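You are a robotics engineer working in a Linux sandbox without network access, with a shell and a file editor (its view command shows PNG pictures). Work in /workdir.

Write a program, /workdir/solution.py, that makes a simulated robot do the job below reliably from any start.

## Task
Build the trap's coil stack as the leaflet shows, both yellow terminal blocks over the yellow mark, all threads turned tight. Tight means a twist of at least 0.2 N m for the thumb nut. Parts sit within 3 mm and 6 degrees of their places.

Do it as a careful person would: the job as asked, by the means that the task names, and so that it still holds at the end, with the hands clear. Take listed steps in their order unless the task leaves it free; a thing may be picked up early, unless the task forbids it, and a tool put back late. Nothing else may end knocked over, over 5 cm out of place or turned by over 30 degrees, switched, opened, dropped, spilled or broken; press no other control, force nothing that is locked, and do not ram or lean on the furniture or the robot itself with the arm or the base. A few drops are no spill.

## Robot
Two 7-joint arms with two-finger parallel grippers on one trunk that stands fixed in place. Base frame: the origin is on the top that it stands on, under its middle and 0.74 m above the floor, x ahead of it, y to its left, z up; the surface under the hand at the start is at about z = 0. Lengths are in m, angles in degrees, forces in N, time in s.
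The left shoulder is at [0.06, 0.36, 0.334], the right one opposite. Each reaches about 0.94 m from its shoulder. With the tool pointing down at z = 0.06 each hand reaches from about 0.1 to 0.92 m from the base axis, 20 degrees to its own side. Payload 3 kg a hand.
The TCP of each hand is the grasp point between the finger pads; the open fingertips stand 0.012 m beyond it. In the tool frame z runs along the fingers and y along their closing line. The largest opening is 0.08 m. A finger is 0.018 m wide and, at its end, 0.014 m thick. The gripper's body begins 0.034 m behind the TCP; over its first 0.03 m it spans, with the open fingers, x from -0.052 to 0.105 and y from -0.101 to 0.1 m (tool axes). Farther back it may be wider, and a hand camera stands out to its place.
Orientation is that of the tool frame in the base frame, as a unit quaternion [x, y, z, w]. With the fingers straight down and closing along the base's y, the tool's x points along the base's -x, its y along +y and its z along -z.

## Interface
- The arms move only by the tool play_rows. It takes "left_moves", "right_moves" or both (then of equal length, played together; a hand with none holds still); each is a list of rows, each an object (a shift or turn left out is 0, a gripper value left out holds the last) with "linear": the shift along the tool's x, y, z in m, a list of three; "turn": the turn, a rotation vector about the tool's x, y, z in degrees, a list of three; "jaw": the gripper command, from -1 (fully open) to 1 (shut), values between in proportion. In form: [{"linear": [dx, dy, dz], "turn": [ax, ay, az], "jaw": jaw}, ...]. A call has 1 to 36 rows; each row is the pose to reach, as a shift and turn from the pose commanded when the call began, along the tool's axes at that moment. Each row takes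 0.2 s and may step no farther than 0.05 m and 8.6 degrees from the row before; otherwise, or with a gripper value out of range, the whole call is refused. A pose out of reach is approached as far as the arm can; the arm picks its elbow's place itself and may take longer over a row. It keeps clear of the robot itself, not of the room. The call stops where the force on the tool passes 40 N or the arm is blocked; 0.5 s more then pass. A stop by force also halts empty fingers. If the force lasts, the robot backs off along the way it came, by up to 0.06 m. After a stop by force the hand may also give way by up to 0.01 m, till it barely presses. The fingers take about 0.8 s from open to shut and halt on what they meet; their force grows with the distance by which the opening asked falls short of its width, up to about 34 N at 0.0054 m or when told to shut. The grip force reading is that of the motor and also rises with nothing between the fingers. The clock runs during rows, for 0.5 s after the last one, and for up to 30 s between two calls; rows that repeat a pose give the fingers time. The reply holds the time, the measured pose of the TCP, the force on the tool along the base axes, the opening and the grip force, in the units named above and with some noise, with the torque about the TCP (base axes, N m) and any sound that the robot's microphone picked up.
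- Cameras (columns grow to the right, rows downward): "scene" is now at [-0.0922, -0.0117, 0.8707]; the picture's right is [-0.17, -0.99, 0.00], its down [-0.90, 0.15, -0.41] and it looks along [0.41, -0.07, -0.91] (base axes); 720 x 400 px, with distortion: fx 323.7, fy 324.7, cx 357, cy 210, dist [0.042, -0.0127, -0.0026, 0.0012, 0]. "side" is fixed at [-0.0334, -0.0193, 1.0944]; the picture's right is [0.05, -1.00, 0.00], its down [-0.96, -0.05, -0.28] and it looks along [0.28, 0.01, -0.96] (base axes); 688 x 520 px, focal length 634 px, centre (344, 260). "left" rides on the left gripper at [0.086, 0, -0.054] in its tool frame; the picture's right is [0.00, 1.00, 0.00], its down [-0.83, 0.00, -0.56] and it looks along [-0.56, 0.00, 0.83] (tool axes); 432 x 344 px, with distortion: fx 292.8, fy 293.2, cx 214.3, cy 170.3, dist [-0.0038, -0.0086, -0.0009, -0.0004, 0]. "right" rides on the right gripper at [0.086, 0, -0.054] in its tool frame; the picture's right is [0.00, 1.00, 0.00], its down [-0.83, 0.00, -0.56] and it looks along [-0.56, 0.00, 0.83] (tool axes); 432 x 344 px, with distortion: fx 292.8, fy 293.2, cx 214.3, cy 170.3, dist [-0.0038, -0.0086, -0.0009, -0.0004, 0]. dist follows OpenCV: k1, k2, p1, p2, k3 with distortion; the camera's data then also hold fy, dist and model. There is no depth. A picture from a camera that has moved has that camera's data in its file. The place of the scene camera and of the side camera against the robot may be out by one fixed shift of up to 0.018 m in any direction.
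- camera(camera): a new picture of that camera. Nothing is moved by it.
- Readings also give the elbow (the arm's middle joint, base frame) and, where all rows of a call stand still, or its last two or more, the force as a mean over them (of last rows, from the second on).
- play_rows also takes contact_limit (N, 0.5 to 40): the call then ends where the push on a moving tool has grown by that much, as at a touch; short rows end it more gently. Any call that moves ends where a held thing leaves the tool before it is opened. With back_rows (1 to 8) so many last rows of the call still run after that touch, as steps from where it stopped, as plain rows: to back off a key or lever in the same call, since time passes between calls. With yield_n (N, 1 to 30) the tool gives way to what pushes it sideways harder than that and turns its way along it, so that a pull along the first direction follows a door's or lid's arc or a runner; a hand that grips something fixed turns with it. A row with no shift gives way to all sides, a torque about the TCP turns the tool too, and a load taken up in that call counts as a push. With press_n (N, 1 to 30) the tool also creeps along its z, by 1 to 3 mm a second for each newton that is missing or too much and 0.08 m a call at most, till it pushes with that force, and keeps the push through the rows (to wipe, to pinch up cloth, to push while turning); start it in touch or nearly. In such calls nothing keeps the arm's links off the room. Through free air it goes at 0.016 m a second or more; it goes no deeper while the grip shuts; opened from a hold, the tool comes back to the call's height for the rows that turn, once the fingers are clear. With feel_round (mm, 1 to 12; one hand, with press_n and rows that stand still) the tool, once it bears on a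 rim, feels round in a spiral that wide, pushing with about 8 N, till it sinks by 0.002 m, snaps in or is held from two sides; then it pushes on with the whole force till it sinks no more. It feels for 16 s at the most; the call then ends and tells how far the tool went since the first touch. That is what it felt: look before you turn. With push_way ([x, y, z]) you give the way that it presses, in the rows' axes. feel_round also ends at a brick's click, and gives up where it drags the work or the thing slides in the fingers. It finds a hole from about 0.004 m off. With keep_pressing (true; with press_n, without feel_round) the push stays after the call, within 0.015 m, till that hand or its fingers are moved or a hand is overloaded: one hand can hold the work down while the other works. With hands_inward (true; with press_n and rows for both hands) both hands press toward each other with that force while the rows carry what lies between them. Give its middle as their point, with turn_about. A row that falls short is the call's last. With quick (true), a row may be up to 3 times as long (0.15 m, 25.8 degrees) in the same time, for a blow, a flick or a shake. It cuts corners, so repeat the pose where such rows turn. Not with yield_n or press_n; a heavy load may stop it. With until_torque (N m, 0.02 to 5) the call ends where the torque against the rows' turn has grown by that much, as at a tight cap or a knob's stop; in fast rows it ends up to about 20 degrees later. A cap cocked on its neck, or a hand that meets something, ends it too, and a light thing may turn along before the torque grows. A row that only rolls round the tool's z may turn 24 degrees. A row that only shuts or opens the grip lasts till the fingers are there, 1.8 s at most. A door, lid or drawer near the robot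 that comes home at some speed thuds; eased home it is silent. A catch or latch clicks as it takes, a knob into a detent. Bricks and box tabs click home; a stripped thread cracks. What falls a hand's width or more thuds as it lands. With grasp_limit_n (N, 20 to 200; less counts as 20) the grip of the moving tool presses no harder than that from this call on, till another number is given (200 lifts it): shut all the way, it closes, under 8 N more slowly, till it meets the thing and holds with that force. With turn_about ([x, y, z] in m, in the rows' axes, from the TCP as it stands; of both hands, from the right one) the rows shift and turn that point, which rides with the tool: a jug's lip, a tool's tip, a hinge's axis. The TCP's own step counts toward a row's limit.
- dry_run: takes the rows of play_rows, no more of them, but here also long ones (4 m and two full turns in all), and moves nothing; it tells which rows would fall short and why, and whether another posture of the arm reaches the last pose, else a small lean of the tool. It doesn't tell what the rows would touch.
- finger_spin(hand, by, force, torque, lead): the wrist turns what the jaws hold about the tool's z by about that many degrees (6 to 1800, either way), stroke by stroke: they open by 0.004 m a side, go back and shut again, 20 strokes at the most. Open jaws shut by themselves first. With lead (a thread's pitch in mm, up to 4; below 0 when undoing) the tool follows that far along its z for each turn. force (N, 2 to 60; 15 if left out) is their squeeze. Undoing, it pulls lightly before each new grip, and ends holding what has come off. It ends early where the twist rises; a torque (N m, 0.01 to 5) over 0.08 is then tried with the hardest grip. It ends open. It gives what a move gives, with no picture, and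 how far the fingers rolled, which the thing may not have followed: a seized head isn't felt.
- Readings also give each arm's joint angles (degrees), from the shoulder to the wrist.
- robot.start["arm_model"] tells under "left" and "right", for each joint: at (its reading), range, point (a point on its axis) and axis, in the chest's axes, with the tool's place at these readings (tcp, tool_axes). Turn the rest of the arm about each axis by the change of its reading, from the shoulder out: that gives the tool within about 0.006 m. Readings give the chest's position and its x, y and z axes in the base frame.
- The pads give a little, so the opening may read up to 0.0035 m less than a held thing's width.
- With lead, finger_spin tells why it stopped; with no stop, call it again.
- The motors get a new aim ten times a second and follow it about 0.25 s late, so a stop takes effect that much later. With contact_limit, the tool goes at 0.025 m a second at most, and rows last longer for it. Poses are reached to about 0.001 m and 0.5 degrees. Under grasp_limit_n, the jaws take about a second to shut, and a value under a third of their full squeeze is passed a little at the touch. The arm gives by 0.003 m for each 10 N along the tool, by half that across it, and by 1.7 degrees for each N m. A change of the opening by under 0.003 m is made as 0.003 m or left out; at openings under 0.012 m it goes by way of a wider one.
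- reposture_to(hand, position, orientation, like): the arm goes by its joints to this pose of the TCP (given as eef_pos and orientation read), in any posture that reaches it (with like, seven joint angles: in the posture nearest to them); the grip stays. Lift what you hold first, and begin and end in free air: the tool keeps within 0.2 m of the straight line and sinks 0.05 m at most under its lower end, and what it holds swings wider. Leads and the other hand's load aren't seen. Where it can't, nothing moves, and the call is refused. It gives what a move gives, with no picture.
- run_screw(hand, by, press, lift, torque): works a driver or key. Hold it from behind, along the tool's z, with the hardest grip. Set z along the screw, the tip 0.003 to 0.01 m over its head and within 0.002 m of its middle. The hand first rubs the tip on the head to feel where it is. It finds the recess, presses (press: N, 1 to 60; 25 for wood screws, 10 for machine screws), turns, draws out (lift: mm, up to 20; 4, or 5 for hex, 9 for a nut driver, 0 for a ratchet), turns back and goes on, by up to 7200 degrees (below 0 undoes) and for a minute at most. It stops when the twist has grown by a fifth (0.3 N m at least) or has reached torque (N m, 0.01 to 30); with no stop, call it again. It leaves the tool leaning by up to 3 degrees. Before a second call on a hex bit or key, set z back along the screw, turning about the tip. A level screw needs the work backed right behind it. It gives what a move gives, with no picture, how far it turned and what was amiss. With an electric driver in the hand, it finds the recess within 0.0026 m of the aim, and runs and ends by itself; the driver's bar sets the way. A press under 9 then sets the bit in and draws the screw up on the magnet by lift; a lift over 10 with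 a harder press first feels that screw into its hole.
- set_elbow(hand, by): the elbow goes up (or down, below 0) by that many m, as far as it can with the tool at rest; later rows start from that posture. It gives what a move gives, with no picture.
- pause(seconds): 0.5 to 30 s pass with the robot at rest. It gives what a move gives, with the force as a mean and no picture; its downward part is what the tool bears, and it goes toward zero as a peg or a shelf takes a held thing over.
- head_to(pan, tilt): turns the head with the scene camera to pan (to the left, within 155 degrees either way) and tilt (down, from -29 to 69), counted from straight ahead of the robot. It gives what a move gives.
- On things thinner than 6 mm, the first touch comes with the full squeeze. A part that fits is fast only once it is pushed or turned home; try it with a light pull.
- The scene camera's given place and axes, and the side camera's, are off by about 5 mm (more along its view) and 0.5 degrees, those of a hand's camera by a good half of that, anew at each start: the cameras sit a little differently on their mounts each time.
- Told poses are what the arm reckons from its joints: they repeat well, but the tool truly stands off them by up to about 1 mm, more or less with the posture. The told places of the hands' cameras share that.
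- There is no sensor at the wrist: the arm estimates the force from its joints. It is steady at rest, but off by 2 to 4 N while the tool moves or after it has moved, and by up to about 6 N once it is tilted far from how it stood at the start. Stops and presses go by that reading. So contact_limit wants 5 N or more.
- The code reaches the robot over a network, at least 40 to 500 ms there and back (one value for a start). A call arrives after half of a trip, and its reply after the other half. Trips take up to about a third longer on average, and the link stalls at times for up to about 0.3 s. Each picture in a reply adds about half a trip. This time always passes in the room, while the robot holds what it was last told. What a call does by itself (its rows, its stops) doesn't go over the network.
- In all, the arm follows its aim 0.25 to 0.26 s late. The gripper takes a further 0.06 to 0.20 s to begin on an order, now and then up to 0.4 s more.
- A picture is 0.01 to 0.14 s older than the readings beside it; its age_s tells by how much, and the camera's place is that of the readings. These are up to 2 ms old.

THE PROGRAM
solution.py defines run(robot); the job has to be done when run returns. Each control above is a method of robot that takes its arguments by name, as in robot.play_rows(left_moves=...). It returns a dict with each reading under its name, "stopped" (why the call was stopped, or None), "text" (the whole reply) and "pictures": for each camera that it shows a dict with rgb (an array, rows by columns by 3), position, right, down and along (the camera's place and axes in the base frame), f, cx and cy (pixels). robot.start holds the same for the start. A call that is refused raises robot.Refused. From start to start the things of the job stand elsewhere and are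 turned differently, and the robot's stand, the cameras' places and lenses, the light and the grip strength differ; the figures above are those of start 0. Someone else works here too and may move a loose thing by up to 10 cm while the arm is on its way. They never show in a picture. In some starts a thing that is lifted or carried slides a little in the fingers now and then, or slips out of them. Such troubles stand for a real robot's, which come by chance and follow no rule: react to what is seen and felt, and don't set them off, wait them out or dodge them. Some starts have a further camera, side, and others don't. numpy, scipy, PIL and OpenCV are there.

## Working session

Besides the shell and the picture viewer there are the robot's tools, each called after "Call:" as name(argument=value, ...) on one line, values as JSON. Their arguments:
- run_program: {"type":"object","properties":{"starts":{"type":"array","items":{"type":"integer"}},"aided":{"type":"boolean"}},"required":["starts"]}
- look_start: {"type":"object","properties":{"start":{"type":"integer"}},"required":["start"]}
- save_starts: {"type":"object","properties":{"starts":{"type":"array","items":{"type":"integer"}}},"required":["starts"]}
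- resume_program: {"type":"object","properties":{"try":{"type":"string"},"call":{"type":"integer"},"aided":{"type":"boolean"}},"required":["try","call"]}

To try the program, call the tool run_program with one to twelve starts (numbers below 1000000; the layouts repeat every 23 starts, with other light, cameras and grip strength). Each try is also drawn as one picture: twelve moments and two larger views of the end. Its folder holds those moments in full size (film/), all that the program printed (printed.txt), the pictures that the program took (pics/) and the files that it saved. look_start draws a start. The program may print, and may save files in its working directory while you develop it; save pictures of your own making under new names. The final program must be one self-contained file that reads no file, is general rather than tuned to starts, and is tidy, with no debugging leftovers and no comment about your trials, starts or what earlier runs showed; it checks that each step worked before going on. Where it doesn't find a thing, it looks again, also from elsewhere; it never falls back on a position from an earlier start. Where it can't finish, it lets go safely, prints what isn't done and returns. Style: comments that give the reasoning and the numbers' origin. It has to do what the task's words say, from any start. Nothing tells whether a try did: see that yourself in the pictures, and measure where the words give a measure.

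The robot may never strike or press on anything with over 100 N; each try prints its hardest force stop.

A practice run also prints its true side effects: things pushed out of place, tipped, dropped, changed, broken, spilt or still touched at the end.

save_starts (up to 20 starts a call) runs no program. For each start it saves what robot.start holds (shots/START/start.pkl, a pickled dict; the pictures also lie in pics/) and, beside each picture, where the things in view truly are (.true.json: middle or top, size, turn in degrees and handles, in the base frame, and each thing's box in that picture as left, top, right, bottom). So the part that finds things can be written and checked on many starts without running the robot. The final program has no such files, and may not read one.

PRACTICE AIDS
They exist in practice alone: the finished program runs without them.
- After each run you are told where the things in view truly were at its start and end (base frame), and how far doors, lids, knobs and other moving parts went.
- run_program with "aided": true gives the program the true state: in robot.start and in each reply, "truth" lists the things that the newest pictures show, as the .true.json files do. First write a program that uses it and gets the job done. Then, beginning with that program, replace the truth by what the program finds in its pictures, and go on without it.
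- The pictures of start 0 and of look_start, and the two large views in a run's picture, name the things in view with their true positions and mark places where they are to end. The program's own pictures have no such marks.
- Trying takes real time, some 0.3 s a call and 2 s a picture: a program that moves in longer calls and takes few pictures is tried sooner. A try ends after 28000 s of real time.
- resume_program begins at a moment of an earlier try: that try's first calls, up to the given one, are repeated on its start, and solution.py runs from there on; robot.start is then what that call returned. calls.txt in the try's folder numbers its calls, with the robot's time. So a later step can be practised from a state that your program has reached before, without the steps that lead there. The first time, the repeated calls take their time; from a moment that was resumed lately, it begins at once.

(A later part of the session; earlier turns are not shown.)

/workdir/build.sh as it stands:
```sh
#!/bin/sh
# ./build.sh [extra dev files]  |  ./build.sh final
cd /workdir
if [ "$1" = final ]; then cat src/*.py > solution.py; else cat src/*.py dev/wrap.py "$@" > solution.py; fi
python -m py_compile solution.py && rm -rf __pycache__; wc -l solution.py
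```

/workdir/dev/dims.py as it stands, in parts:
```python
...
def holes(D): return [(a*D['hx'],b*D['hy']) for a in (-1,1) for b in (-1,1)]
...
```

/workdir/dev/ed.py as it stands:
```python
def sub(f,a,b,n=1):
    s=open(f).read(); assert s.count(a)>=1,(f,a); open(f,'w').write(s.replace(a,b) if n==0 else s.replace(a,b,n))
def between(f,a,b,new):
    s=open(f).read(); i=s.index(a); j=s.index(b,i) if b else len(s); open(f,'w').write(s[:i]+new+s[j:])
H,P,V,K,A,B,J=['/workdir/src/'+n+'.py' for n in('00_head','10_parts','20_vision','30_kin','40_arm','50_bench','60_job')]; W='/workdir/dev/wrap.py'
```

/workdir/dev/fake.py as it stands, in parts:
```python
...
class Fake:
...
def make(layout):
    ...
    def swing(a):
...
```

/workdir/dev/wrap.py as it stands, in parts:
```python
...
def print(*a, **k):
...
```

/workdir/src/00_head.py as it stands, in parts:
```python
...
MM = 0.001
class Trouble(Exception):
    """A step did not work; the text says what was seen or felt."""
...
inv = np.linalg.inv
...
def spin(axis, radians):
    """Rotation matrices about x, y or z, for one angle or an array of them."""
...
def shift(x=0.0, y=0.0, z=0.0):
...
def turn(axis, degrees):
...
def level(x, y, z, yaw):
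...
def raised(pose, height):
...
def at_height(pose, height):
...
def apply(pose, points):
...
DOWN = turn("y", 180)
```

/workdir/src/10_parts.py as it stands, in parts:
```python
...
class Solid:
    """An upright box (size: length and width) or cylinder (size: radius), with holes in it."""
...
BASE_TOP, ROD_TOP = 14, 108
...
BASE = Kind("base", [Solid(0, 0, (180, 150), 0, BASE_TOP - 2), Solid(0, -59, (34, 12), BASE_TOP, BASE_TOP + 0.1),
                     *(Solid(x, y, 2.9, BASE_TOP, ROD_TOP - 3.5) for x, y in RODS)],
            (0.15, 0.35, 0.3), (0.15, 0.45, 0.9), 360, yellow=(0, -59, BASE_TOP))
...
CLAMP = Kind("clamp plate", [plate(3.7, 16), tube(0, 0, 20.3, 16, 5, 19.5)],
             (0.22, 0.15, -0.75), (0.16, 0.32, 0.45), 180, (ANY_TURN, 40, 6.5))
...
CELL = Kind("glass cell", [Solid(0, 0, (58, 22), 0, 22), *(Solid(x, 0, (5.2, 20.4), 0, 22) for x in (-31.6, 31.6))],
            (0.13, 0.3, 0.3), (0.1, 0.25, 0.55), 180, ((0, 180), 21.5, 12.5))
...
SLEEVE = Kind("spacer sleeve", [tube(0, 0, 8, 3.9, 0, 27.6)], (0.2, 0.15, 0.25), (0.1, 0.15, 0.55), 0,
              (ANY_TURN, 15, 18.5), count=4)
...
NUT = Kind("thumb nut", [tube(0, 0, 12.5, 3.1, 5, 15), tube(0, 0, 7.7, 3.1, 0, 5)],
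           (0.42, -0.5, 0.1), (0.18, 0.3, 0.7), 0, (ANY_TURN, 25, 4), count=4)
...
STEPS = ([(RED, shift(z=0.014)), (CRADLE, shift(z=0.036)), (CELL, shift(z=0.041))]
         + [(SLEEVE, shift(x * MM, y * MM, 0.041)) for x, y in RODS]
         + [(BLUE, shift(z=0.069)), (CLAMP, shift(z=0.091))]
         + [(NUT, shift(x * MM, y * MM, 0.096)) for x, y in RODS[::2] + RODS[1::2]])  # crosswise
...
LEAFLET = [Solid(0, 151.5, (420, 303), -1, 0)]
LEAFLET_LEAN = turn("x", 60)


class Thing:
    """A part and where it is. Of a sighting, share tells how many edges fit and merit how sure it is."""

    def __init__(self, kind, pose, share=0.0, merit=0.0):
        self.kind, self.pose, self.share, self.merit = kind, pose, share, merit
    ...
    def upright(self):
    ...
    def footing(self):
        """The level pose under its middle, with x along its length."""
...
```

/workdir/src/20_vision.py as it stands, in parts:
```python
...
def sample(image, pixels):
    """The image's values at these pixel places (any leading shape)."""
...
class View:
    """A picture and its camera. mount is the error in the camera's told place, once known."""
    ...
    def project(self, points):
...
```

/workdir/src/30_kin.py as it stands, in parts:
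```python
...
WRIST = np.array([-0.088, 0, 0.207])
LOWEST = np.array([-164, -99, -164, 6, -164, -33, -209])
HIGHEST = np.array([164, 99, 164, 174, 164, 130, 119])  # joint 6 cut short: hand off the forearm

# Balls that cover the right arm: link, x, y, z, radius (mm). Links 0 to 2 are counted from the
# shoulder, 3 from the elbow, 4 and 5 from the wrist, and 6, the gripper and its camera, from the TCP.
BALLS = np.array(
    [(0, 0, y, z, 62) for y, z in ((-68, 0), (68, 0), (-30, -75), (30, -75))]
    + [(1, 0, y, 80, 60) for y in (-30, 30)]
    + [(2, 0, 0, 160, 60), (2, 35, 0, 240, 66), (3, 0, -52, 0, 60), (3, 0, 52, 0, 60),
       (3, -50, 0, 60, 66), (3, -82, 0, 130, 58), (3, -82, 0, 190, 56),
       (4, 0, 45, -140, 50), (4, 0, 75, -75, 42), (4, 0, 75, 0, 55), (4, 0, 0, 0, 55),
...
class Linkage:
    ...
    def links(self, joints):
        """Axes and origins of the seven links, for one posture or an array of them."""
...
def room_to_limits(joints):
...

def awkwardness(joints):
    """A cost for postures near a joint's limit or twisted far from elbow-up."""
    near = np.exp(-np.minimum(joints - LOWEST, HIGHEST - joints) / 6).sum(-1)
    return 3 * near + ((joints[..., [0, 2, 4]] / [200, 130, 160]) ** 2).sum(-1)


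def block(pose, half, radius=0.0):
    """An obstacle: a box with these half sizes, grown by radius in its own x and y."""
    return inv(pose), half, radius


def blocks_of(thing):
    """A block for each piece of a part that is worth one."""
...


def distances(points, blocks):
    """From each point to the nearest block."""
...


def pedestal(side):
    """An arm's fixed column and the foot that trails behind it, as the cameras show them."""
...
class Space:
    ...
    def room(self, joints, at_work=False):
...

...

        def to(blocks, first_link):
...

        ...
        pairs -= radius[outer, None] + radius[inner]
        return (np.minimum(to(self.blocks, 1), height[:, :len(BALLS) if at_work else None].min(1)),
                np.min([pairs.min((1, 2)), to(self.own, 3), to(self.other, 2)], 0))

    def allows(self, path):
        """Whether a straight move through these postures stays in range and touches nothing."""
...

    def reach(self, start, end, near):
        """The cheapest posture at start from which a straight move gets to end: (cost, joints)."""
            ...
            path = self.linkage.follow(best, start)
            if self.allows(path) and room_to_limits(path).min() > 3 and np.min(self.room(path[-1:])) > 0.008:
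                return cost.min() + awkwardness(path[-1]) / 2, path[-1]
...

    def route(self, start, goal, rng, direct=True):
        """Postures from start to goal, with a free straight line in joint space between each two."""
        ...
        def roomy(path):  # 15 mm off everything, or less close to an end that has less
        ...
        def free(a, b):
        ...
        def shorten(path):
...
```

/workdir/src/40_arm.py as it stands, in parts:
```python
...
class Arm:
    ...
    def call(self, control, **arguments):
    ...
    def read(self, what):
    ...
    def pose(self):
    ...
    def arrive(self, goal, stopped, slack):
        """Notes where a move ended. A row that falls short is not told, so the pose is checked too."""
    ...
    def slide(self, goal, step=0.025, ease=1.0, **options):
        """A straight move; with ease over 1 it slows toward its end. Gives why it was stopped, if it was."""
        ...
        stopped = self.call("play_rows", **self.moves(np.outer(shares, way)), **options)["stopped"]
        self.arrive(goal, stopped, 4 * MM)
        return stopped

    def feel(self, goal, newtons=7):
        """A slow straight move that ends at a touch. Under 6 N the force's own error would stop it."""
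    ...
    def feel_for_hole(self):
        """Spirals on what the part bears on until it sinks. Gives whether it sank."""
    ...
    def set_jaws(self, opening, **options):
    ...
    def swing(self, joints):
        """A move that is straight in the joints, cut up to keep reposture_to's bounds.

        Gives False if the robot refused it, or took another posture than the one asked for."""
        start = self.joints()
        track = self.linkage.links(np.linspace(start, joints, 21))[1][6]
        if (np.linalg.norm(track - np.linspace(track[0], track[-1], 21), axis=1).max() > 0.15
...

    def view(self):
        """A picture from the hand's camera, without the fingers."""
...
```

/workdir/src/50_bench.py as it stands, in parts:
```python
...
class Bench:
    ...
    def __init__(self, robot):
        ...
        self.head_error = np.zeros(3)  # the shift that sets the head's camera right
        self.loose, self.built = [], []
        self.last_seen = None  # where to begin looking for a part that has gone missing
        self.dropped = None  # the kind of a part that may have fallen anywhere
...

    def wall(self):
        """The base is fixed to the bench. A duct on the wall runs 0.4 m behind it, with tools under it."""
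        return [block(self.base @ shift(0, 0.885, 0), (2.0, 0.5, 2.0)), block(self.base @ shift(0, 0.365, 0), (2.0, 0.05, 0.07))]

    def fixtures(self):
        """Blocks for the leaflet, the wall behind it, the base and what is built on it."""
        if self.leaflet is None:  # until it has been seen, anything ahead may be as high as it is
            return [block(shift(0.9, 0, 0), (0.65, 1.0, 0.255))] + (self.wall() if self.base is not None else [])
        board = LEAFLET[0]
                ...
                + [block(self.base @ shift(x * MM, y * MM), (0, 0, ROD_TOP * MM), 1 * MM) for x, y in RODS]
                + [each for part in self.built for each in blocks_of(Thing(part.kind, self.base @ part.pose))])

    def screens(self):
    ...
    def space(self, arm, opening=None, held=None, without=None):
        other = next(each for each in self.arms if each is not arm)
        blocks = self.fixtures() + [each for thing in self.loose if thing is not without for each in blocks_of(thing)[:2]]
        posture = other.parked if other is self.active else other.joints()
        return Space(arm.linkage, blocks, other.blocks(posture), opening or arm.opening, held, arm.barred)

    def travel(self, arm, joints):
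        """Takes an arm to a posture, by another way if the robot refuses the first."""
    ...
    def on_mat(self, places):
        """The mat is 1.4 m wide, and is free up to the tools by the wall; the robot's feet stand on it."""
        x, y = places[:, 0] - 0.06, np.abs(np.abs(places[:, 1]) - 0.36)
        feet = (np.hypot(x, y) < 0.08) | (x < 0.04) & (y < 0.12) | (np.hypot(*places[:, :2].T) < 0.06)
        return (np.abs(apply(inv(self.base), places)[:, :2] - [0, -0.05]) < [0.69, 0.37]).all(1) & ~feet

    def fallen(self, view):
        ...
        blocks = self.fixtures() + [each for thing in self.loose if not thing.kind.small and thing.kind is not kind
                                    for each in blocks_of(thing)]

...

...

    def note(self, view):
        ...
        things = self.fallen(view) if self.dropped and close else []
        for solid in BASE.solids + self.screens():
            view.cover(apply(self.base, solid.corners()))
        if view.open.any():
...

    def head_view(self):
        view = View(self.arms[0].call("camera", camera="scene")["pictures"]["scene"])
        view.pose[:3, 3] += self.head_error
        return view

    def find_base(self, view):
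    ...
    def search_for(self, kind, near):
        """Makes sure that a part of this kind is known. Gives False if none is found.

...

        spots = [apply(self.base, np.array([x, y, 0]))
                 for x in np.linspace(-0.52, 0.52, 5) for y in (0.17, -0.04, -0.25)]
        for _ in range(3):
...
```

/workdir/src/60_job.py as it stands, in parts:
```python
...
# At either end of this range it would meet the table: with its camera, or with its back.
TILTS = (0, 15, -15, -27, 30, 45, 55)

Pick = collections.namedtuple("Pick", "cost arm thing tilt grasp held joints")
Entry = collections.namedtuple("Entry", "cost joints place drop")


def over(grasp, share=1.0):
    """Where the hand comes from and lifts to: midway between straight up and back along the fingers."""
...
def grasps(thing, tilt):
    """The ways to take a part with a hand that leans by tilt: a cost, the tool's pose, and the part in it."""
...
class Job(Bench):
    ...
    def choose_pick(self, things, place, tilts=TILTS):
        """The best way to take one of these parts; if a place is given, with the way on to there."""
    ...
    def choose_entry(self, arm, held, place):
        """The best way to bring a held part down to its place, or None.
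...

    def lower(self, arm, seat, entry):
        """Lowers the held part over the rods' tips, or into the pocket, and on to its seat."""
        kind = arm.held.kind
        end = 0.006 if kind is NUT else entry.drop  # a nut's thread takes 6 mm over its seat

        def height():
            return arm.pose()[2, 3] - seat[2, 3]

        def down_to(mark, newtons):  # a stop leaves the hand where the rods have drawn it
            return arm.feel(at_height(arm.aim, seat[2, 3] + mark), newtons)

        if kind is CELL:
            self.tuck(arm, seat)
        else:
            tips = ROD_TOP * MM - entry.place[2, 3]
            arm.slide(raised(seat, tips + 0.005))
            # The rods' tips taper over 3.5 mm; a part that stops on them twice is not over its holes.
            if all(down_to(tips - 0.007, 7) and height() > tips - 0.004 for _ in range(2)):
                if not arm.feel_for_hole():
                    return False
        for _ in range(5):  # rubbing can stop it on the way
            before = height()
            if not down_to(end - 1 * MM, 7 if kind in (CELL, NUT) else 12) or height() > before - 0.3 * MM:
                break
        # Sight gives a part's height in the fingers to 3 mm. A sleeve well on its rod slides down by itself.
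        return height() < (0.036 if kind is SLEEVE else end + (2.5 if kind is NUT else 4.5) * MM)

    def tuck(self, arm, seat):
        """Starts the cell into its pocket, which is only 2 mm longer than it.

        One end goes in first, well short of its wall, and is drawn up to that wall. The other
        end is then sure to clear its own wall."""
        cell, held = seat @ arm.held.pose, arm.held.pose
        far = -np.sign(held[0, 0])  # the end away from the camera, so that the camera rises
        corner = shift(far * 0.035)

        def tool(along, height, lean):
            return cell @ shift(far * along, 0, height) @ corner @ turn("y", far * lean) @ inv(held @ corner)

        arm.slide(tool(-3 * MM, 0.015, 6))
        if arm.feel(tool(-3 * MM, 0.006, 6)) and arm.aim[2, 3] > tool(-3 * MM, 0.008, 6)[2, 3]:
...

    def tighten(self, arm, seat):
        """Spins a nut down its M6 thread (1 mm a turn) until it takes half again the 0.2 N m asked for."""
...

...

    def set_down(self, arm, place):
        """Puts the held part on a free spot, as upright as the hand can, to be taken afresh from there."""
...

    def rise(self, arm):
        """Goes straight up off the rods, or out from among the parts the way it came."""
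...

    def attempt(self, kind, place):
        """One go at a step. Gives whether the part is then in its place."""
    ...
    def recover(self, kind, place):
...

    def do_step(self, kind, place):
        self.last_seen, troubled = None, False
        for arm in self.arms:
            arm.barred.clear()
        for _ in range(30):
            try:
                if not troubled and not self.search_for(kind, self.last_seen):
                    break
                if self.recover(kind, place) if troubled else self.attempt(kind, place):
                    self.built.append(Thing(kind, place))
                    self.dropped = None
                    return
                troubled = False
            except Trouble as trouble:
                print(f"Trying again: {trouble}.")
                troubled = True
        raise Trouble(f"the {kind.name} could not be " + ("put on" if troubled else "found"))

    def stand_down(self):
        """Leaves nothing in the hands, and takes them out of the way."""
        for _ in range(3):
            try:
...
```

```bash
cd /workdir; cp -r src src_019; cat > /tmp/e1.py <<'EOF'
exec(open('/workdir/dev/ed.py').read())
# ---- A. kinematics
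between(K,'LOWEST = np.array','\n# Balls that cover','''# Joint 2 is cut short where reposture_to stops keeping to the posture asked for, and joint 6 where
# the hand nears the forearm.
LOWEST = np.array([-164, -70, -164, 6, -164, -33, -209])
HIGHEST = np.array([164, 99, 164, 174, 164, 130, 119])
''')
between(K,'def awkwardness','def block(','''def awkwardness(joints):
    """A cost for postures near a joint's limit, twisted far from elbow-up, or with the wrist bent back."""
    near = np.exp(-np.minimum(joints - LOWEST, HIGHEST - joints) / 6).sum(-1)
    return 3 * near + ((joints[..., [0, 2, 4]] / [200, 130, 160]) ** 2).sum(-1) + (joints[..., 5] < 12)


''')
sub(K,'''        return (np.minimum(to(self.blocks, 1), height[:, :len(BALLS) if at_work else None].min(1)),
                np.min([pairs.min((1, 2)), to(self.own, 3), to(self.other, 2)], 0))
''','''        # With the wrist nearly over the shoulder, joint 1 is ill defined and the robot goes its own way.
        off_axis = np.hypot(*(self.linkage.links(joints)[1][4] - self.linkage.shoulder)[:, :2].T) - 0.11
        return (np.minimum(to(self.blocks, 1), height[:, :len(BALLS) if at_work else None].min(1)),
                np.min([pairs.min((1, 2)), off_axis, to(self.own, 3), to(self.other, 2)], 0))
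''')
between(K,'    def allows(self, path)','    def reach(','''    def allows(self, path, spare=1):
        """Whether a straight move through these postures is smooth, in range and touches nothing.

        A plan asks for some to spare, since the true move will differ a little from it."""
        return (room_to_limits(path).min() > 1.5 * spare and np.abs(np.diff(path, axis=0)).max() < 26 / spare
                and np.min(self.room(path, True)) > 0.5 * MM)

''')
sub(K,'if self.allows(path) and room_to_limits(path).min() > 3 and np.min','if self.allows(path, 2) and np.min')
between(A,'        start = self.joints()\n        track','        self.arrive(goal, stopped, 4 * MM)\n        if stopped:','''        def by_halves():
            return self.swing((start + joints) / 2) and self.swing(joints)

        start, goal = self.joints(), self.linkage.tool(joints)
        track = self.linkage.links(np.linspace(start, joints, 21))[1][6]
        if (np.linalg.norm(track - np.linspace(track[0], track[-1], 21), axis=1).max() > 0.15
                or track[:, 2].min() < track[[0, -1], 2].min() - 0.035):
            return by_halves()
        try:
            stopped = self.call("reposture_to", hand=self.name, position=goal[:3, 3].tolist(), like=joints.tolist(),
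                                orientation=Rotation.from_matrix(goal[:3, :3]).as_quat().tolist())["stopped"]
        except Refusal:
            return np.abs(joints - start).max() > 20 and by_halves()
''')
sub(A,'''cut up to keep reposture_to's bounds.

        Gives False''','''cut up to keep reposture_to's bounds.

        Gives False''')
# ---- B. wall
sub(P,'''LEAFLET_LEAN = turn("x", 60)
''','''LEAFLET_LEAN = turn("x", 60)

# The base is fixed to the bench, and so tells where the room is: the wall, the duct along it, and
# the ruler and the tape measure at its foot, all with a margin.
WALL = [Solid(0, 915, (4000, 1000), 0, 2000), Solid(0, 885, (4000, 1000), 270, 2000)]
TOOLS = [Solid(-450, 345, (340, 70), 0, 5), Solid(535, 350, 55, 0, 75)]
''')
between(K,'def blocks_of','def distances','''def blocks_of(solids, pose):
    """A block for each solid that is more than a skin."""
    return [block(pose @ shift(*solid.middle), solid.half * [1 - solid.round, 1 - solid.round, 1],
                  solid.half[0] * solid.round) for solid in solids if solid.half[2] > 2 * MM]


''')
between(B,'    def wall(self)','    def fixtures','''    def wall(self):
        return [] if self.base is None else blocks_of(WALL + TOOLS, self.base)

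''')
sub(B,' + (self.wall() if self.base is not None else [])',' + self.wall()')
sub(B,'blocks_of(Thing(part.kind, self.base @ part.pose))','blocks_of(part.kind.solids, self.base @ part.pose)')
sub(B,'''        blocks = self.fixtures() + [each for thing in self.loose if thing is not without for each in blocks_of(thing)[:2]]
''','''        blocks = self.fixtures() + [each for thing in self.loose if thing is not without
                                    for each in blocks_of(thing.kind.solids[:2], thing.pose)]
''')
sub(B,'for each in blocks_of(thing)]','for each in blocks_of(thing.kind.solids, thing.pose)]')
sub(B,'''"""The mat is 1.4 m wide, and is free up to the tools by the wall; the robot's feet stand on it."""''','''"""The mat is 1.4 m wide and reaches to the wall; the robot's feet stand on it."""''')
sub(B,'- [0, -0.05]) < [0.69, 0.37])','- [0, -0.01]) < [0.69, 0.41])')
sub(B,'for solid in BASE.solids + self.screens():\n            view.cover','for solid in BASE.solids + TOOLS + self.screens():\n            view.cover')
sub(B,'for y in (0.17, -0.04, -0.25)','for y in (0.22, -0.02, -0.25)')
# ---- C. set_down
sub(B,'''        self.loose, self.built = [], []
''','''        self.overview = None  # the head's latest picture
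        self.loose, self.built = [], []
''')
sub(B,'''        view = View(self.arms[0].call("camera", camera="scene")["pictures"]["scene"])
        view.pose[:3, 3] += self.head_error
        return view
''','''        self.overview = View(self.arms[0].call("camera", camera="scene")["pictures"]["scene"])
        self.overview.pose[:3, 3] += self.head_error
        return self.overview
''')
between(J,'    def set_down(self','    def rise(self','''    def free_spot(self, arm, place, shunned):
        """Where to set the held part down, as upright as the hand can and fit to be taken afresh.

        Gives the arm's posture over the spot, the tool's pose on it, and the part as it will lie."""
        held, kind = arm.held, arm.held.kind
        tilt = np.clip(math.degrees(math.atan2(held.pose[0, 2], -held.pose[2, 2])), min(TILTS), max(TILTS))
        part = Thing(kind, DOWN @ turn("y", tilt) @ held.pose)
        tool = shift(*-part.footing()[:3, 3]) @ DOWN @ turn("y", tilt)  # with the part on the origin
        space = self.space(arm, kind.opening, held)
        spots = np.array(list(itertools.product(np.arange(0.24, 0.62, 0.04), np.arange(-0.52, 0.53, 0.04), [0.01])))
        room = distances(spots, space.blocks + space.own + space.other + shunned) - kind.radius
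        # Best is a roomy spot close by, which the head has seen bare, and where the arm is not cramped.
        around = spin("z", np.arange(12) * np.pi / 6)[:, :, 0] * (kind.radius + 0.01)
        bare = sample(self.overview.open * (1 - self.overview.strange), self.overview.project(spots[:, None] + around))
        cramp = np.maximum(0.42 - np.hypot(*(spots - arm.linkage.shoulder)[:, :2].T), 0)
        cost = np.linalg.norm(spots - arm.aim[:3, 3], axis=1) - 6 * np.minimum(room, 0.07) - bare.mean(1) + 3 * cramp
        usable = (room > 0.02) & (apply(inv(self.leaflet), spots)[:, 1] < 0) & self.on_mat(spots)
        for x, y, _ in spots[usable][cost[usable].argsort()]:
            seats = [level(x, y, 0, yaw) @ tool for yaw in range(0, 360, 30)]
            options = [(*found, seat) for seat in seats if (found := space.reach(over(seat), seat, arm.joints()))]
            if options:
                _, joints, seat = min(options, key=lambda each: each[0])
                thing = Thing(kind, seat @ held.pose)
                if thing.upright():  # it settles flat
                    thing.pose = at_height(thing.footing(), 0)
                if place is None or not thing.upright() or self.choose_pick([thing], place, tilts=[0]):
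                    return joints, seat, thing
        raise Trouble(f"there is no room to set the {kind.name} down")

    def set_down(self, arm, place):
        """Puts the held part on the table.

        An early touch may be something that has not been seen, so another spot is tried. If the
        touch comes just as early there, the part has only slid in the fingers."""
        shunned, touches = [], [0]
        for _ in range(3):
            joints, seat, thing = self.free_spot(arm, place, shunned)
            self.travel(arm, joints)
            arm.slide(raised(seat, 0.035))
            for _ in range(3):  # the force's own error can stop it short
                if not arm.feel(raised(seat, -2 * MM)) or arm.aim[2, 3] < seat[2, 3] + 3 * MM:
                    break
            early = arm.aim[2, 3] - seat[2, 3]
            if early < max(touches) + 4 * MM and any(early < touch + 4 * MM and (not touch or early > touch - 4 * MM) for touch in touches):
                arm.held = None
                arm.set_jaws(thing.kind.opening)
                self.loose.append(thing)
                arm.slide(over(seat))
                return
            arm.slide(over(seat))
            shunned.append(block(thing.pose, (0, 0, 0.03), thing.kind.radius))
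            touches.append(early)
        raise Trouble(f"the {thing.kind.name} meets something wherever it is set down")

''')
sub(J,'''            if early < max(touches) + 4 * MM and any(early < touch + 4 * MM and (not touch or early > touch - 4 * MM) for touch in touches):
''','''            if early < 5 * MM or any(abs(early - touch) < 3 * MM for touch in touches):
''')
sub(J,'shunned, touches = [], [0]','shunned, touches = [], []')
between(J,'    def do_step','    def stand_down','''    def do_step(self, kind, place):
        self.last_seen, troubled, troubles = None, False, 0
        for arm in self.arms:
            arm.barred.clear()
        for _ in range(30):
            if not troubled and not self.search_for(kind, self.last_seen):
                raise Trouble(f"the {kind.name} could not be found")
            try:
                if self.recover(kind, place) if troubled else self.attempt(kind, place):
                    self.built.append(Thing(kind, place))
                    self.dropped = None
                    return
                troubled = False
            except Trouble as trouble:
                print(f"Trying again: {trouble}.")
                troubled, troubles = True, troubles + 1
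                if troubles >= 3:  # it may not be lying flat on the table as it seems to
                    self.dropped = kind
        raise Trouble(f"the {kind.name} could not be put on")

''')
# keep search_for inside the try: parking can meet with trouble too
sub(J,'''            if not troubled and not self.search_for(kind, self.last_seen):
                raise Trouble(f"the {kind.name} could not be found")
            try:
''','''            try:
                if not troubled and not self.search_for(kind, self.last_seen):
                    break
''')
sub(J,'''        raise Trouble(f"the {kind.name} could not be put on")
''','''        else:
            raise Trouble(f"the {kind.name} could not be put on")
        raise Trouble(f"the {kind.name} could not be found")
''')
# ---- D, E
between(J,'    def lower(self','    def tighten(','''    def lower(self, arm, seat, entry):
        """Lowers the held part over the rods' tips, or into the pocket, and on to its seat.

        Gives whether it got far enough down to be let go."""
        kind = arm.held.kind
        end = 0.006 if kind is NUT else entry.drop  # a nut's thread takes 6 mm over its seat

        def height():
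            return arm.pose()[2, 3] - seat[2, 3]

        def down_to(mark, newtons):  # a stop leaves the hand where the rods have drawn it
            return arm.feel(at_height(arm.aim, seat[2, 3] + mark), newtons)

        if kind is CELL:
            started = self.tuck(arm, seat)
        else:
            tips = ROD_TOP * MM - entry.place[2, 3]
            arm.slide(raised(seat, tips + 0.005))
            # The rods' tips taper over 3.5 mm; a part that stops on them twice is not over its holes.
            on_tips = max(tips - 0.004, FAR_ENOUGH[NUT])
            started = not all(down_to(tips - 0.007, 7) and height() > on_tips for _ in range(2)) or arm.feel_for_hole()
        for _ in range(5 if started else 0):  # rubbing can stop it on the way
            before = height()
            if not down_to(end - 1 * MM, 7 if kind in (CELL, NUT) else 12) or height() > before - 0.3 * MM:
                break
        # A nut that resists a pull has caught its thread, wherever it seems to be.
        return height() < FAR_ENOUGH.get(kind, 0.01) or kind is NUT and bool(arm.feel(raised(arm.aim, 6 * MM), 20))

    def tuck(self, arm, seat):
        """Starts the cell into its pocket, which is only 2 mm longer than it. Gives whether it went in.

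        One end goes in first, well short of its wall, and is drawn up to that wall. The other
        end is then sure to clear its own wall."""
        cell, held = seat @ arm.held.pose, arm.held.pose
        far = -np.sign(held[0, 0])  # the end away from the camera, so that the camera rises
        corner = shift(far * 0.035)

        def tool(along, aside, height, lean):
            return cell @ shift(far * along, aside, height) @ corner @ turn("y", far * lean) @ inv(held @ corner)

        for aside in (0, 1.2 * MM, -1.2 * MM):  # the pocket's play to either side
            arm.slide(tool(-3 * MM, aside, 0.015, 6))
            dipped = tool(-3 * MM, aside, 0.006, 6)
            if not arm.feel(dipped) or arm.aim[2, 3] < dipped[2, 3] + 2 * MM:
                arm.slide(tool(4 * MM, aside, 0.006, 6), 0.001, contact_limit=6)
                along = far * (inv(cell @ corner) @ arm.pose() @ held @ corner)[0, 3]
                arm.feel(tool(along - 0.5 * MM, aside, 0.005, 0))
                return True
        return False

''')
sub(J,'''TILTS = (0, 15, -15, -27, 30, 45, 55)
''','''TILTS = (0, 15, -15, -27, 30, 45, 55)
# How near to its seat a part has to come before it is let go; for a plate 10 mm. Sight gives its
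# height in the fingers to 3 mm, and what is well on the rods slides down by itself.
FAR_ENOUGH = {CELL: 0.0045, NUT: 0.0095, SLEEVE: 0.036}
''')
EOF
python /tmp/e1.py; grep -n "blocks_of" src/* dev/*.py | grep -v "^src"; ./build.sh; cd dev; (python fake.py 12 3 > /tmp/f1.txt 2>&1 &) ; python fake.py 19 20; sleep 20; cat /tmp/f1.txt
```

```text
1811 solution.py
19 89s 34 views 24 views 24 red:r/3.4/2.3 cra:r/2.7/1.9 cel:r/1.6/2.6 sle:r/1.4/2.1/d6 sle:r/1.4/2.0/d6 sle:r/1.5/2.1/d6 sle:l45/5.2/1.7/d6 blu:l/1.0/1.2 pla:l/2.1/1.9 nut:l/1.6/2.4 nut:l/2.2/3.0 nut:l-15/3.1RELAY nut:l-15/3.6RELAY
20 58s 45 views 24 views 24 red:r/2.9/2.3 cra:l/1.9/1.8 cel:l/1.8/2.4 sle:l/1.4/2.1/d6 sle:l/1.6/2.1/d6 sle:r/2.0/2.0/d6 sle:r/1.7/2.5/d6 blu:l/1.7/1.2 pla:l/1.5/1.8 nut:r/2.2/2.4 nut:r/1.8/2.4 nut:r/3.7/2.4 nut:r/5.1/3.2
12 84s 48 views 24 views 24 red:l/2.8/3.3 cra:l/1.9/3.1 cel:l/2.1/3.0 sle:l/1.2/2.1/d6 sle:l/1.2/2.1/d6 sle:l/2.0/4.0/d6 sle:r/2.2/2.0/d6 blu:l/2.1/1.8 clamp plate TROUBLE no way was found for the right arm nut:r/2.5/2.3 nut:r/2.2/2.2 nut:l/2.5/2.4 thumb nut TROUBLE no way was found for the right arm
3 65s 40 views 24 views 24 red:r/5.2/3.5 cra:l/3.0/1.9 cel:r55s27/11.8RELAY sle:r/1.8/3.1/d6 sle:r/1.4/2.0/d6 sle:r/1.5/2.5/d6 sle:l/2.4/2.0/d6 blu:l/1.0/1.2 pla:l/3.3/1.8 nut:l/1.8/2.2 nut:r/2.6/2.9 nut:r/5.2/2.8 nut:r/7.4/5.2
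```

```bash
cd /workdir/dev; cat > t_l12.py <<'EOF'
exec(open('fake.py').read().split("if __name__")[0])
j=make(12)
print([(t.kind.name,(t.pose[:2,3]*1e3).round()) for t in j.loose])
for kind,place in STEPS[:8]:
    j.built.append(Thing(kind,place))
j.loose=[t for t in j.loose if t.kind in (CLAMP,NUT)]
for th in j.loose:
    p=j.choose_pick([th],STEPS[8][1] if th.kind is CLAMP else STEPS[9][1]) or j.choose_pick([th],None)
    if not p: print('none'); continue
    a=p.arm; sp=j.space(a,th.kind.opening)
    w=a.linkage.links(p.joints)[1][4]
    print(th.kind.name,(th.pose[:2,3]*1e3).round(),a.name,p.tilt,round(p.cost,1),p.joints.round(),[x.round(3) for x in sp.room(p.joints[None])],np.hypot(*(w-a.linkage.shoulder)[:2]).round(3))
    t=time.time(); r=sp.route(a.joints(),p.joints,j.rng); print('  route',r and [x.round() for x in r],round(time.time()-t,1))
    if th.kind is CLAMP:
        e=j.choose_entry(a,p.held,STEPS[8][1]); print('  entry',e and e.joints.round())
        sp=j.space(a,th.kind.opening,p.held,th)
        t=time.time(); r=sp.route(p.joints,e.joints,j.rng); print('  route',r and [x.round() for x in r],round(time.time()-t,1))
EOF
python t_l12.py
```

```text
[('red coil', array([468., 365.])), ('blue coil', array([ 210., -167.])), ('cell cradle', array([652., 249.])), ('glass cell', array([550., 649.])), ('clamp plate', array([-107.,  -97.])), ('spacer sleeve', array([504., 128.])), ('spacer sleeve', array([510., 522.])), ('spacer sleeve', array([591., 401.])), ('spacer sleeve', array([690., 395.])), ('thumb nut', array([420.,  35.])), ('thumb nut', array([ 128., -102.])), ('thumb nut', array([  8., 163.])), ('thumb nut', array([179., 232.]))]
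clamp plate [-107.  -97.] right 0 4.4 [ 48. -40.  95. 164.  76.  41.  11.] [array([0.035]), array([0.083])] 0.264
  route [array([  0., -47.,   0., 114.,   0., 113.,   0.]), array([ 51., -29.,  13., 165.,  52.,  58.,   0.]), array([ 73., -35., -38., 169.,  52.,  50., -40.]), array([ 75., -45.,  49., 171.,  35.,  77.,  -9.]), array([ 48., -40.,  95., 164.,  76.,  41.,  11.])] 1.0
  entry [ 50.  20.   9. 122.  -5.  38.  78.]
  route None 4.1
thumb nut [420.  35.] right 0 2.4 [ 34.  23.  13. 130. -11.  28. -95.] [array([0.043]), array([0.17])] 0.447
  route [array([  0., -47.,   0., 114.,   0., 113.,   0.]), array([  8., -43.,   7., 123.,  21., 106., -26.]), array([ 34.,  23.,  13., 130., -11.,  28., -95.])] 0.1
thumb nut [ 128. -102.] left 0 2.0 [ 26.  25.  50. 141. -41.  29. -99.] [array([0.041]), array([0.071])] 0.392
  route [array([  0., -47.,   0., 114.,   0., 113.,   0.]), array([ 26.,  25.,  50., 141., -41.,  29., -99.])] 0.0
thumb nut [  8. 163.] right 0 4.7 [-15. -55. 111. 126.  69.  55.  -8.] [array([0.014]), array([0.027])] 0.466
  route [array([  0., -47.,   0., 114.,   0., 113.,   0.]), array([ 39., -67.,  31., 147.,  47., 121., -65.]), array([ 78., -67.,  27., 145.,  56.,  86., -21.]), array([  9., -66., 109.,  96.,  51.,  92.,  -2.]), array([-15., -55., 111., 126.,  69.,  55.,  -8.])] 1.2
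thumb nut [179. 232.] right 0 2.4 [ 64.  32.  15. 115. -14.  35. -17.] [array([0.043]), array([0.021])] 0.517
  route [array([  0., -47.,   0., 114.,   0., 113.,   0.]), array([ 12., -42.,   7., 113.,  -5.,  94.,  13.]), array([ 64.,  32.,  15., 115., -14.,  35., -17.])] 0.0
```

```bash
cd /workdir/dev; cat > t_l12b.py <<'EOF'
exec(open('fake.py').read().split("if __name__")[0])
j=make(12)
for kind,place in STEPS[:8]:
    j.built.append(Thing(kind,place))
j.loose=[t for t in j.loose if t.kind in (CLAMP,NUT)]
th=j.loose[0]
for arm in j.arms:
  space=j.space(arm,th.kind.opening,without=th)
  for tilt in (0,15,-15,30):
    for cost,grasp,held in grasps(th,tilt):
        f=space.reach(over(grasp),grasp,arm.joints())
        if f and f[0]+abs(tilt)/15<6.5:
            e=j.choose_entry(arm,held,STEPS[8][1])
            if not e: continue
            sp=j.space(arm,th.kind.opening,held,th); t=time.time()
            ok=[sp.route(f[1],e.joints,np.random.default_rng(s)) is not None for s in range(3)]
            print(arm.name,tilt,round(f[0],1),f[1].round(),[x.round(3) for x in sp.room(f[1][None])],e.joints.round(),ok,round(time.time()-t,1),flush=True)
EOF
timeout 500 python t_l12b.py; grep -n "clamp\|PRINT\|REFUSED" ../runs/019_start127/log.txt | cut -c1-220 | tail -20
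```

```text
left 0 4.5 [ -0. -42. 115. 135.  61.  44.  -5.] [array([-0.]), array([0.113])] [ 24.  -9.  15. 162.   5.  27.  64.] [True, True, True] 10.8
left 0 3.5 [ -0. -42. 115. 135.  61.  44. 100.] [array([-0.]), array([0.108])] [ 24.  -9.  15. 162.   5.  27. -11.] [True, True, True] 7.8
left 0 3.6 [  3. -47. 111. 134.  66.  48. 112.] [array([-0.]), array([0.113])] [ 24.  -9.  15. 162.   5.  27.   4.] [False, True, True] 7.9
left 0 4.6 [  -3.  -38.  118.  135.   57.   40. -198.] [array([-0.]), array([0.102])] [ 24.  -9.  15. 162.   5.  27.  49.] [False, True, True] 12.4
left 0 4.7 [  -5.  -35.  121.  136.   54.   38. -181.] [array([-0.]), array([0.101])] [ 24.  -9.  15. 162.   5.  27.  64.] [False, False, True] 13.6
left 15 3.5 [ -1. -43. 118. 130.  38.  47. -75.] [array([0.002]), array([0.099])] [ 18.  -4.  22. 152.  -5.  46. -16.] [False, True, True] 9.9
left 15 3.5 [ -4. -43. 119. 127.  38.  51. -61.] [array([0.004]), array([0.099])] [ 22.  -3.  16. 152.  -1.  47.  -6.] [False, True, False] 11.9
left 15 4.4 [ -6. -44. 119. 125.  41.  55. -50.] [array([0.006]), array([0.095])] [ 25.  -3.  12. 152.   4.  47.   4.] [True, True, True] 7.8
left -15 3.7 [  1. -47. 115. 129.  43.  49. 102.] [array([0.002]), array([0.099])] [  18.   -4.   22.  152.   -5.   46. -196.] [False, True, True] 16.0
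left -15 3.6 [  2. -53. 112. 126.  49.  58. 112.] [array([0.004]), array([0.099])] [  22.   -3.   16.  152.   -1.   47. -186.] [True, True, True] 7.2
left -15 3.0 [ -21.  -34.  130.  125.   39.   55. -188.] [array([0.008]), array([0.065])] [  35.   -5.   -1.  155.   17.   42. -145.] [False, True, True] 8.9
left -15 3.2 [ -16.  -37.  123.  126.   48.   58. -180.] [array([0.008]), array([0.064])] [  77.   -9.  -45.  157.   11.   37. -127.] [True, True, True] 5.9
left 30 2.8 [137.  24. -17. 127. -25.  49. -40.] [array([0.005]), array([0.114])] [ 32.   3.  12. 144. -18.  61. -18.] [True, True, True] 5.2
left 30 1.7 [142.  28. -24. 122. -12.  55. -37.] [array([0.008]), array([0.098])] [ 26.   4.  16. 142. -11.  64. -10.] [True, True, True] 5.5
left 30 1.7 [143.  31. -27. 117.  -3.  60. -31.] [array([0.011]), array([0.09])] [ 30.   5.   9. 140.  -4.  65.  -3.] [True, True, True] 5.8
left 30 2.0 [142.  33. -29. 114.   6.  65. -25.] [array([0.013]), array([0.087])] [ 24.   5.  12. 140.   2.  64.   5.] [True, True, True] 6.0
left 30 3.3 [-20. -47. 126. 110.  31.  75. -30.] [array([0.015]), array([0.064])] [ 27.   4.   6. 142.  10.  63.  12.] [True, False, True] 10.4
left 30 2.7 [ 50.  64.  69. 108. -49.  87.  39.] [array([0.017]), array([0.037])] [ 18.   3.  13. 144.  17.  61.  20.] [False, False, False] 7.5
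left 30 2.6 [ 51.  54.  61. 111. -35.  75.  43.] [array([0.017]), array([0.034])] [ 17.   1.  13. 147.  24.  57.  27.] [False, False, False] 8.6
left 30 2.9 [ 52.  46.  55. 115. -23.  65.  47.] [array([0.013]), array([0.033])] [ 30.  -2.  -2. 151.  32.  53.  33.] [False, False, False] 8.8
left 30 3.2 [ 34.  70.  73. 118. -47.  71.  75.] [array([0.015]), array([0.022])] [ 14.  -4.  14. 154.  42.  48.  39.] [False, False, False] 8.2
right 0 3.8 [ 48. -40.  95. 164.  76.  41.  41.] [array([-0.]), array([0.083])] [ 44.  20.  16. 122.  -9.  39. -69.] [True, True, True] 7.7
right 0 3.0 [ 48. -40.  95. 164.  76.  41.  26.] [array([-0.]), array([0.083])] [ 35.  22.  25. 122. -14.  39. -81.] [True, False, True] 10.4
right 0 3.0 [ 48. -40.  95. 164.  76.  41.  11.] [array([-0.]), array([0.083])] [ 50.  20.   9. 122.  -5.  38.  78.] [False, False, True] 9.8
right 0 3.1 [ 48. -40.  95. 164.  76.  41.  -4.] [array([-0.]), array([0.083])] [ 44.  20.  16. 122.  -9.  39.  66.] [False, False, False] 11.7
right 0 3.1 [ 48. -40.  95. 164.  76.  41. -19.] [array([-0.]), array([0.083])] [ 44.  20.  16. 122.  -9.  39.  51.] [False, False, False] 11.7
right 0 4.8 [ 48. -40.  95. 164.  76.  41. -34.] [array([-0.]), array([0.083])] [ 44.  20.  16. 122.  -9.  39.  36.] [True, True, True] 10.9
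right 15 2.9 [ 74.  -4.  52. 166. -28.  24. -43.] [array([0.002]), array([0.048])] [ 52.  23.  11. 115. -21.  53. -43.] [False, False, True] 10.7
right 15 3.1 [ 89.  -4.  36. 168. -39.  21. -49.] [array([0.004]), array([0.04])] [ 54.  22.   9. 118. -24.  48. -55.] [False, False, True] 7.8
right 15 5.0 [-120.   61.  -78.  165.   82.   47. -142.] [array([0.006]), array([0.081])] [ 37.  21.  20. 121.  12.  40.  76.] [False, False, False] 7.1
right -15 3.6 [  29.   31.   88.  161.  -70.   50. -195.] [array([0.002]), array([0.027])] [ 36.  19.  22. 127.  13.  29. -75.] [False, False, False] 9.1
right -15 2.8 [-121.   68.  -79.  163.   80.   56.   53.] [array([0.004]), array([0.094])] [ 26.  22.  32. 125.   6.  34. -85.] [False, False, False] 7.5
right -15 2.8 [-120.   61.  -78.  165.   82.   47.   38.] [array([0.006]), array([0.081])] [ 26.  23.  32. 122.   5.  40. -98.] [False, False, False] 7.3
right -15 3.1 [-119.   57.  -78.  167.   88.   41.   19.] [array([0.007]), array([0.071])] [  28.   24.   29.  118.    4.   45. -112.] [False, False, False] 7.2
right -15 3.3 [-119.   53.  -78.  168.   94.   37.   -1.] [array([0.008]), array([0.064])] [ 60.  18.   1. 127. -27.  31.  84.] [False, False, False] 8.0
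right -15 3.6 [-121.   47.  -79.  169.   99.   32.  -23.] [array([0.008]), array([0.06])] [ 48.  18.  12. 128. -32.  27.  72.] [False, False, False] 8.5
right -15 4.2 [-122.   45.  -80.  169.  104.   33.  -45.] [array([0.008]), array([0.057])] [ 47.  17.  11. 130. -29.  22.  54.] [False, False, False] 7.9
right 30 2.6 [ 72.  10.  60. 154. -41.  51. -13.] [array([0.005]), array([0.093])] [ 55.  31.  12. 101. -25.  75. -26.] [True, False, False] 9.3
right 30 1.5 [ 81.   5.  53. 158. -46.  44. -22.] [array([0.008]), array([0.071])] [ 57.  29.  11. 106. -31.  69. -35.] [False, False, False] 10.0
right 30 1.7 [ 90.   1.  44. 162. -53.  38. -28.] [array([0.011]), array([0.049])] [ 33.  21.  22. 124.  37.  38.  68.] [True, False, True] 11.2
right 30 2.4 [ 85.  -3.  48. 166. -65.  31. -32.] [array([0.013]), array([0.019])] [ 31.  24.  23. 119.  29.  47.  61.] [True, False, True] 8.7
right 30 3.3 [ 99.  -4.  31. 168. -83.  26. -32.] [array([0.015]), array([0.025])] [ 36.  26.  18. 113.  24.  57.  52.] [False, False, True] 8.0
right 30 4.2 [  96.   -5.   29.  169. -103.   21.  -30.] [array([0.017]), array([0.038])] [ 36.  29.  18. 107.  17.  64.  44.] [False, False, True] 7.2
430:[ 412.1|   566] REFUSED reposture_to it found no way there; nothing moved [-20. -18.  31. 145.  86.   6.  32.] -> [-67.  12.  57. 157. 149. -19.  19.]
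438:[ 421.8|   582]   choose_pick (2.9s) left clamp plate at [280. 440.] tilt 0 cost 3.52
441:[ 426.5|   586]   note (0.4s) clamp 279.1,439.8,83 m0.56
448:[ 433.9|   595] REFUSED reposture_to it found no way there; nothing moved [-65.  11.  54. 156. 151. -19.  69.] -> [-17.  -6.  31. 158.  77.  12.  59.]
456:[ 443.1|   612] PRINT Trying again: the clamp plate cannot be made out in the fingers.
458:[ 445.9|   617]   choose_pick (0.9s) left clamp plate at [520. 320.] tilt 0 cost 1.35
468:[ 457.7|   637]   choose_pick (1.0s) left clamp plate at [520. 320.] tilt 0 cost 1.29
471:[ 459.5|   640]   note (0.5s) clamp 520.0,318.9,66 m0.55
481:[ 469.4|   654]   grip clamp plate [-1.05 -1.09  0.62  0.32 -0.08  0.14] share~0.66
505:[ 492.6|   688] PRINT Trying again: the thumb nut slipped out of the fingers.
588:[ 890.5|  1229] PRINT Trying again: the thumb nut slipped out of the fingers.
591:[ 892.7|  1231] PRINT Trying again: the right arm fell short of its aim.
645:[1115.7|  1595] REFUSED reposture_to it found no way there; nothing moved [ 69. -57.  58. 115. -13. 114.  68.] -> [ 48. -64.  20. 138. -13. 109.  81.]
647:[1115.7|  1596] REFUSED reposture_to it found no way there; nothing moved [ 69. -57.  58. 115. -13. 114.  68.] -> [ 62. -37.  52. 111. -13. 106.  70.]
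650:[1118.0|  1599] REFUSED reposture_to it found no way there; nothing moved [ 65. -47.  56. 117. -17. 107.  70.] -> [ 63. -45.  52. 131. -18. 102.  68.]
656:[1125.3|  1611] PRINT Trying again: no way was found for the right arm.
659:[1129.4|  1621] REFUSED reposture_to it found no way there; nothing moved [ 21. -32.  23. 138.  89.  34.  20.] -> [  7.  23.  57. 147. 135. -27. -17.]
662:[1130.6|  1624] REFUSED reposture_to it found no way there; nothing moved [ 19. -27.  26. 139.  96.  22.  16.] -> [  7.  23.  57. 147. 135. -27. -17.]
703:[1329.9|  1930] PRINT The stack is built and its four nuts are tight.
704:[1329.9|  1930] PRINT end t=1330 real=1930
```

```bash
cd /workdir; cat > /tmp/e2.py <<'EOF'
exec(open('/workdir/dev/ed.py').read())
between(K,'        trees = [[[start]], [[goal]]]',None,'''        trees, tips = [[[start]], [[goal]]], [start[None], goal[None]]

        def nearest(side, posture):
            return trees[side][np.abs(tips[side] - posture).sum(1).argmin()]

        for k in range(9000):
            side = k % 2
            aim = start + (goal - start) * rng.random() + rng.normal(0, 12 + min(k / 8, 45), 7)
            aim = np.clip(aim, LOWEST + 3, HIGHEST - 3)
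            branch = nearest(side, aim)
            aim = branch[-1] + (aim - branch[-1]) * min(1, rng.uniform(10, 60) / np.abs(aim - branch[-1]).max())
            if not (roomy(aim[None]) and free(branch[-1], aim)):
                continue
            trees[side].append(branch + [aim])
            tips[side] = np.vstack([tips[side], aim])
            facing = nearest(1 - side, aim)
            if free(aim, facing[-1]):
                path = (branch + [aim] + facing[::-1])[::1 - 2 * side]
                return shorten(path) if direct else path
        return None
''')
EOF
python /tmp/e2.py; ./build.sh; cd dev; sed -i 's/f\[0\]+abs(tilt)\/15<6.5/f[0]+abs(tilt)\/15<float(sys.argv[2])/; s/for arm in j.arms:/for arm in j.arms[int(sys.argv[1]):][:1]:/' t_l12b.py; (timeout 400 python t_l12b.py 0 4.2 > /tmp/a.txt &); timeout 400 python t_l12b.py 1 3.8; cat /tmp/a.txt
```

```text
1814 solution.py
right 0 3.0 [ 48. -40.  95. 164.  76.  41.  26.] [array([-0.]), array([0.083])] [ 35.  22.  25. 122. -14.  39. -81.] [True, True, True] 25.3
right 0 3.0 [ 48. -40.  95. 164.  76.  41.  11.] [array([-0.]), array([0.083])] [ 50.  20.   9. 122.  -5.  38.  78.] [True, True, True] 26.6
right 0 3.1 [ 48. -40.  95. 164.  76.  41.  -4.] [array([-0.]), array([0.083])] [ 44.  20.  16. 122.  -9.  39.  66.] [True, True, True] 24.0
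right 0 3.1 [ 48. -40.  95. 164.  76.  41. -19.] [array([-0.]), array([0.083])] [ 44.  20.  16. 122.  -9.  39.  51.] [True, True, True] 22.5
right -15 2.8 [-121.   68.  -79.  163.   80.   56.   53.] [array([0.004]), array([0.094])] [ 26.  22.  32. 125.   6.  34. -85.] [False, False, False] 19.5
right 30 1.5 [ 81.   5.  53. 158. -46.  44. -22.] [array([0.008]), array([0.071])] [ 57.  29.  11. 106. -31.  69. -35.] [True, True, True] 13.9
right 30 1.7 [ 90.   1.  44. 162. -53.  38. -28.] [array([0.011]), array([0.049])] [ 33.  21.  22. 124.  37.  38.  68.] [True, True, True] 8.7
left 0 3.5 [ -0. -42. 115. 135.  61.  44. 100.] [array([-0.]), array([0.108])] [ 24.  -9.  15. 162.   5.  27. -11.] [True, True, True] 14.0
left 0 3.6 [  3. -47. 111. 134.  66.  48. 112.] [array([-0.]), array([0.113])] [ 24.  -9.  15. 162.   5.  27.   4.] [True, True, True] 15.1
left -15 3.0 [ -21.  -34.  130.  125.   39.   55. -188.] [array([0.008]), array([0.065])] [  35.   -5.   -1.  155.   17.   42. -145.] [True, True, True] 19.7
left -15 3.2 [ -16.  -37.  123.  126.   48.   58. -180.] [array([0.008]), array([0.064])] [  77.   -9.  -45.  157.   11.   37. -127.] [True, True, True] 13.0
left 30 1.7 [142.  28. -24. 122. -12.  55. -37.] [array([0.008]), array([0.098])] [ 26.   4.  16. 142. -11.  64. -10.] [True, True, True] 12.4
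left 30 1.7 [143.  31. -27. 117.  -3.  60. -31.] [array([0.011]), array([0.09])] [ 30.   5.   9. 140.  -4.  65.  -3.] [True, True, True] 11.9
left 30 2.0 [142.  33. -29. 114.   6.  65. -25.] [array([0.013]), array([0.087])] [ 24.   5.  12. 140.   2.  64.   5.] [True, True, True] 12.0
```

```bash
cd /workdir/dev; cat > t_disp.py <<'EOF'
exec(open('fake.py').read().split("if __name__")[0])
rng=np.random.default_rng(int(sys.argv[1]))
for layout in range(int(sys.argv[1]),23,2):
    j=make(layout); bad=[]; n=0; t0=time.time()
    for th in list(j.loose):
        old=th.pose.copy()
        for _ in range(2):
            a=rng.uniform(0,6.283); d=rng.uniform(.05,.1)
            th.pose=shift(d*np.cos(a),d*np.sin(a))@old@turn('z',rng.uniform(-20,20))
            sp=j.space(j.arms[0],without=th)
            blocks=sp.blocks+pedestal(1)+pedestal(-1)
            pts=apply(th.pose,np.array([(x,y,.3) for x in(-1,0,1) for y in(-1,0,1)])*th.kind.half*(1 if th.kind.period else .75))
            if distances(pts,blocks).min()<.012 or not j.on_mat(pts).all(): continue
            if apply(inv(j.leaflet),th.pose[:3,3])[1]>0 and abs(apply(inv(j.leaflet),th.pose[:3,3])[0])<.21: continue
            n+=1
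            p=j.choose_pick([th],None)
            if p is None: bad.append((th.kind.name,(th.pose[:2,3]*1e3).round().tolist(),(apply(inv(j.base),th.pose[:3,3])[:2]*1e3).round().tolist(),(apply(inv(j.leaflet),th.pose[:3,3])[:2]*1e3).round().tolist(),round(distances(pts,blocks).min()*1e3)))
        th.pose=old
    print(layout,n,f'{time.time()-t0:.0f}s',bad,flush=True)
EOF
(timeout 560 python t_disp.py 0 > /tmp/a.txt 2>&1 &); timeout 560 python t_disp.py 1; cat /tmp/a.txt
```

```text
1 22 24s [('blue coil', [588.0, -243.0], [293.0, 238.0], [292.0, 61.0], 16)]
3 20 33s []
5 18 27s []
7 18 25s []
9 15 16s []
11 19 33s []
13 16 22s [('thumb nut', [141.0, -289.0], [239.0, -209.0], [296.0, -305.0], 21)]
15 11 8s []
17 17 18s []
19 16 23s []
21 17 17s []
0 19 23s []
2 14 25s [('thumb nut', [77.0, -13.0], [163.0, -273.0], [162.0, -490.0], 17)]
4 14 26s []
6 18 32s []
8 16 19s []
10 14 17s []
12 24 33s []
14 19 19s []
16 22 22s [('spacer sleeve', [151.0, 378.0], [-528.0, -199.0], [-462.0, -370.0], 14)]
18 16 15s []
```

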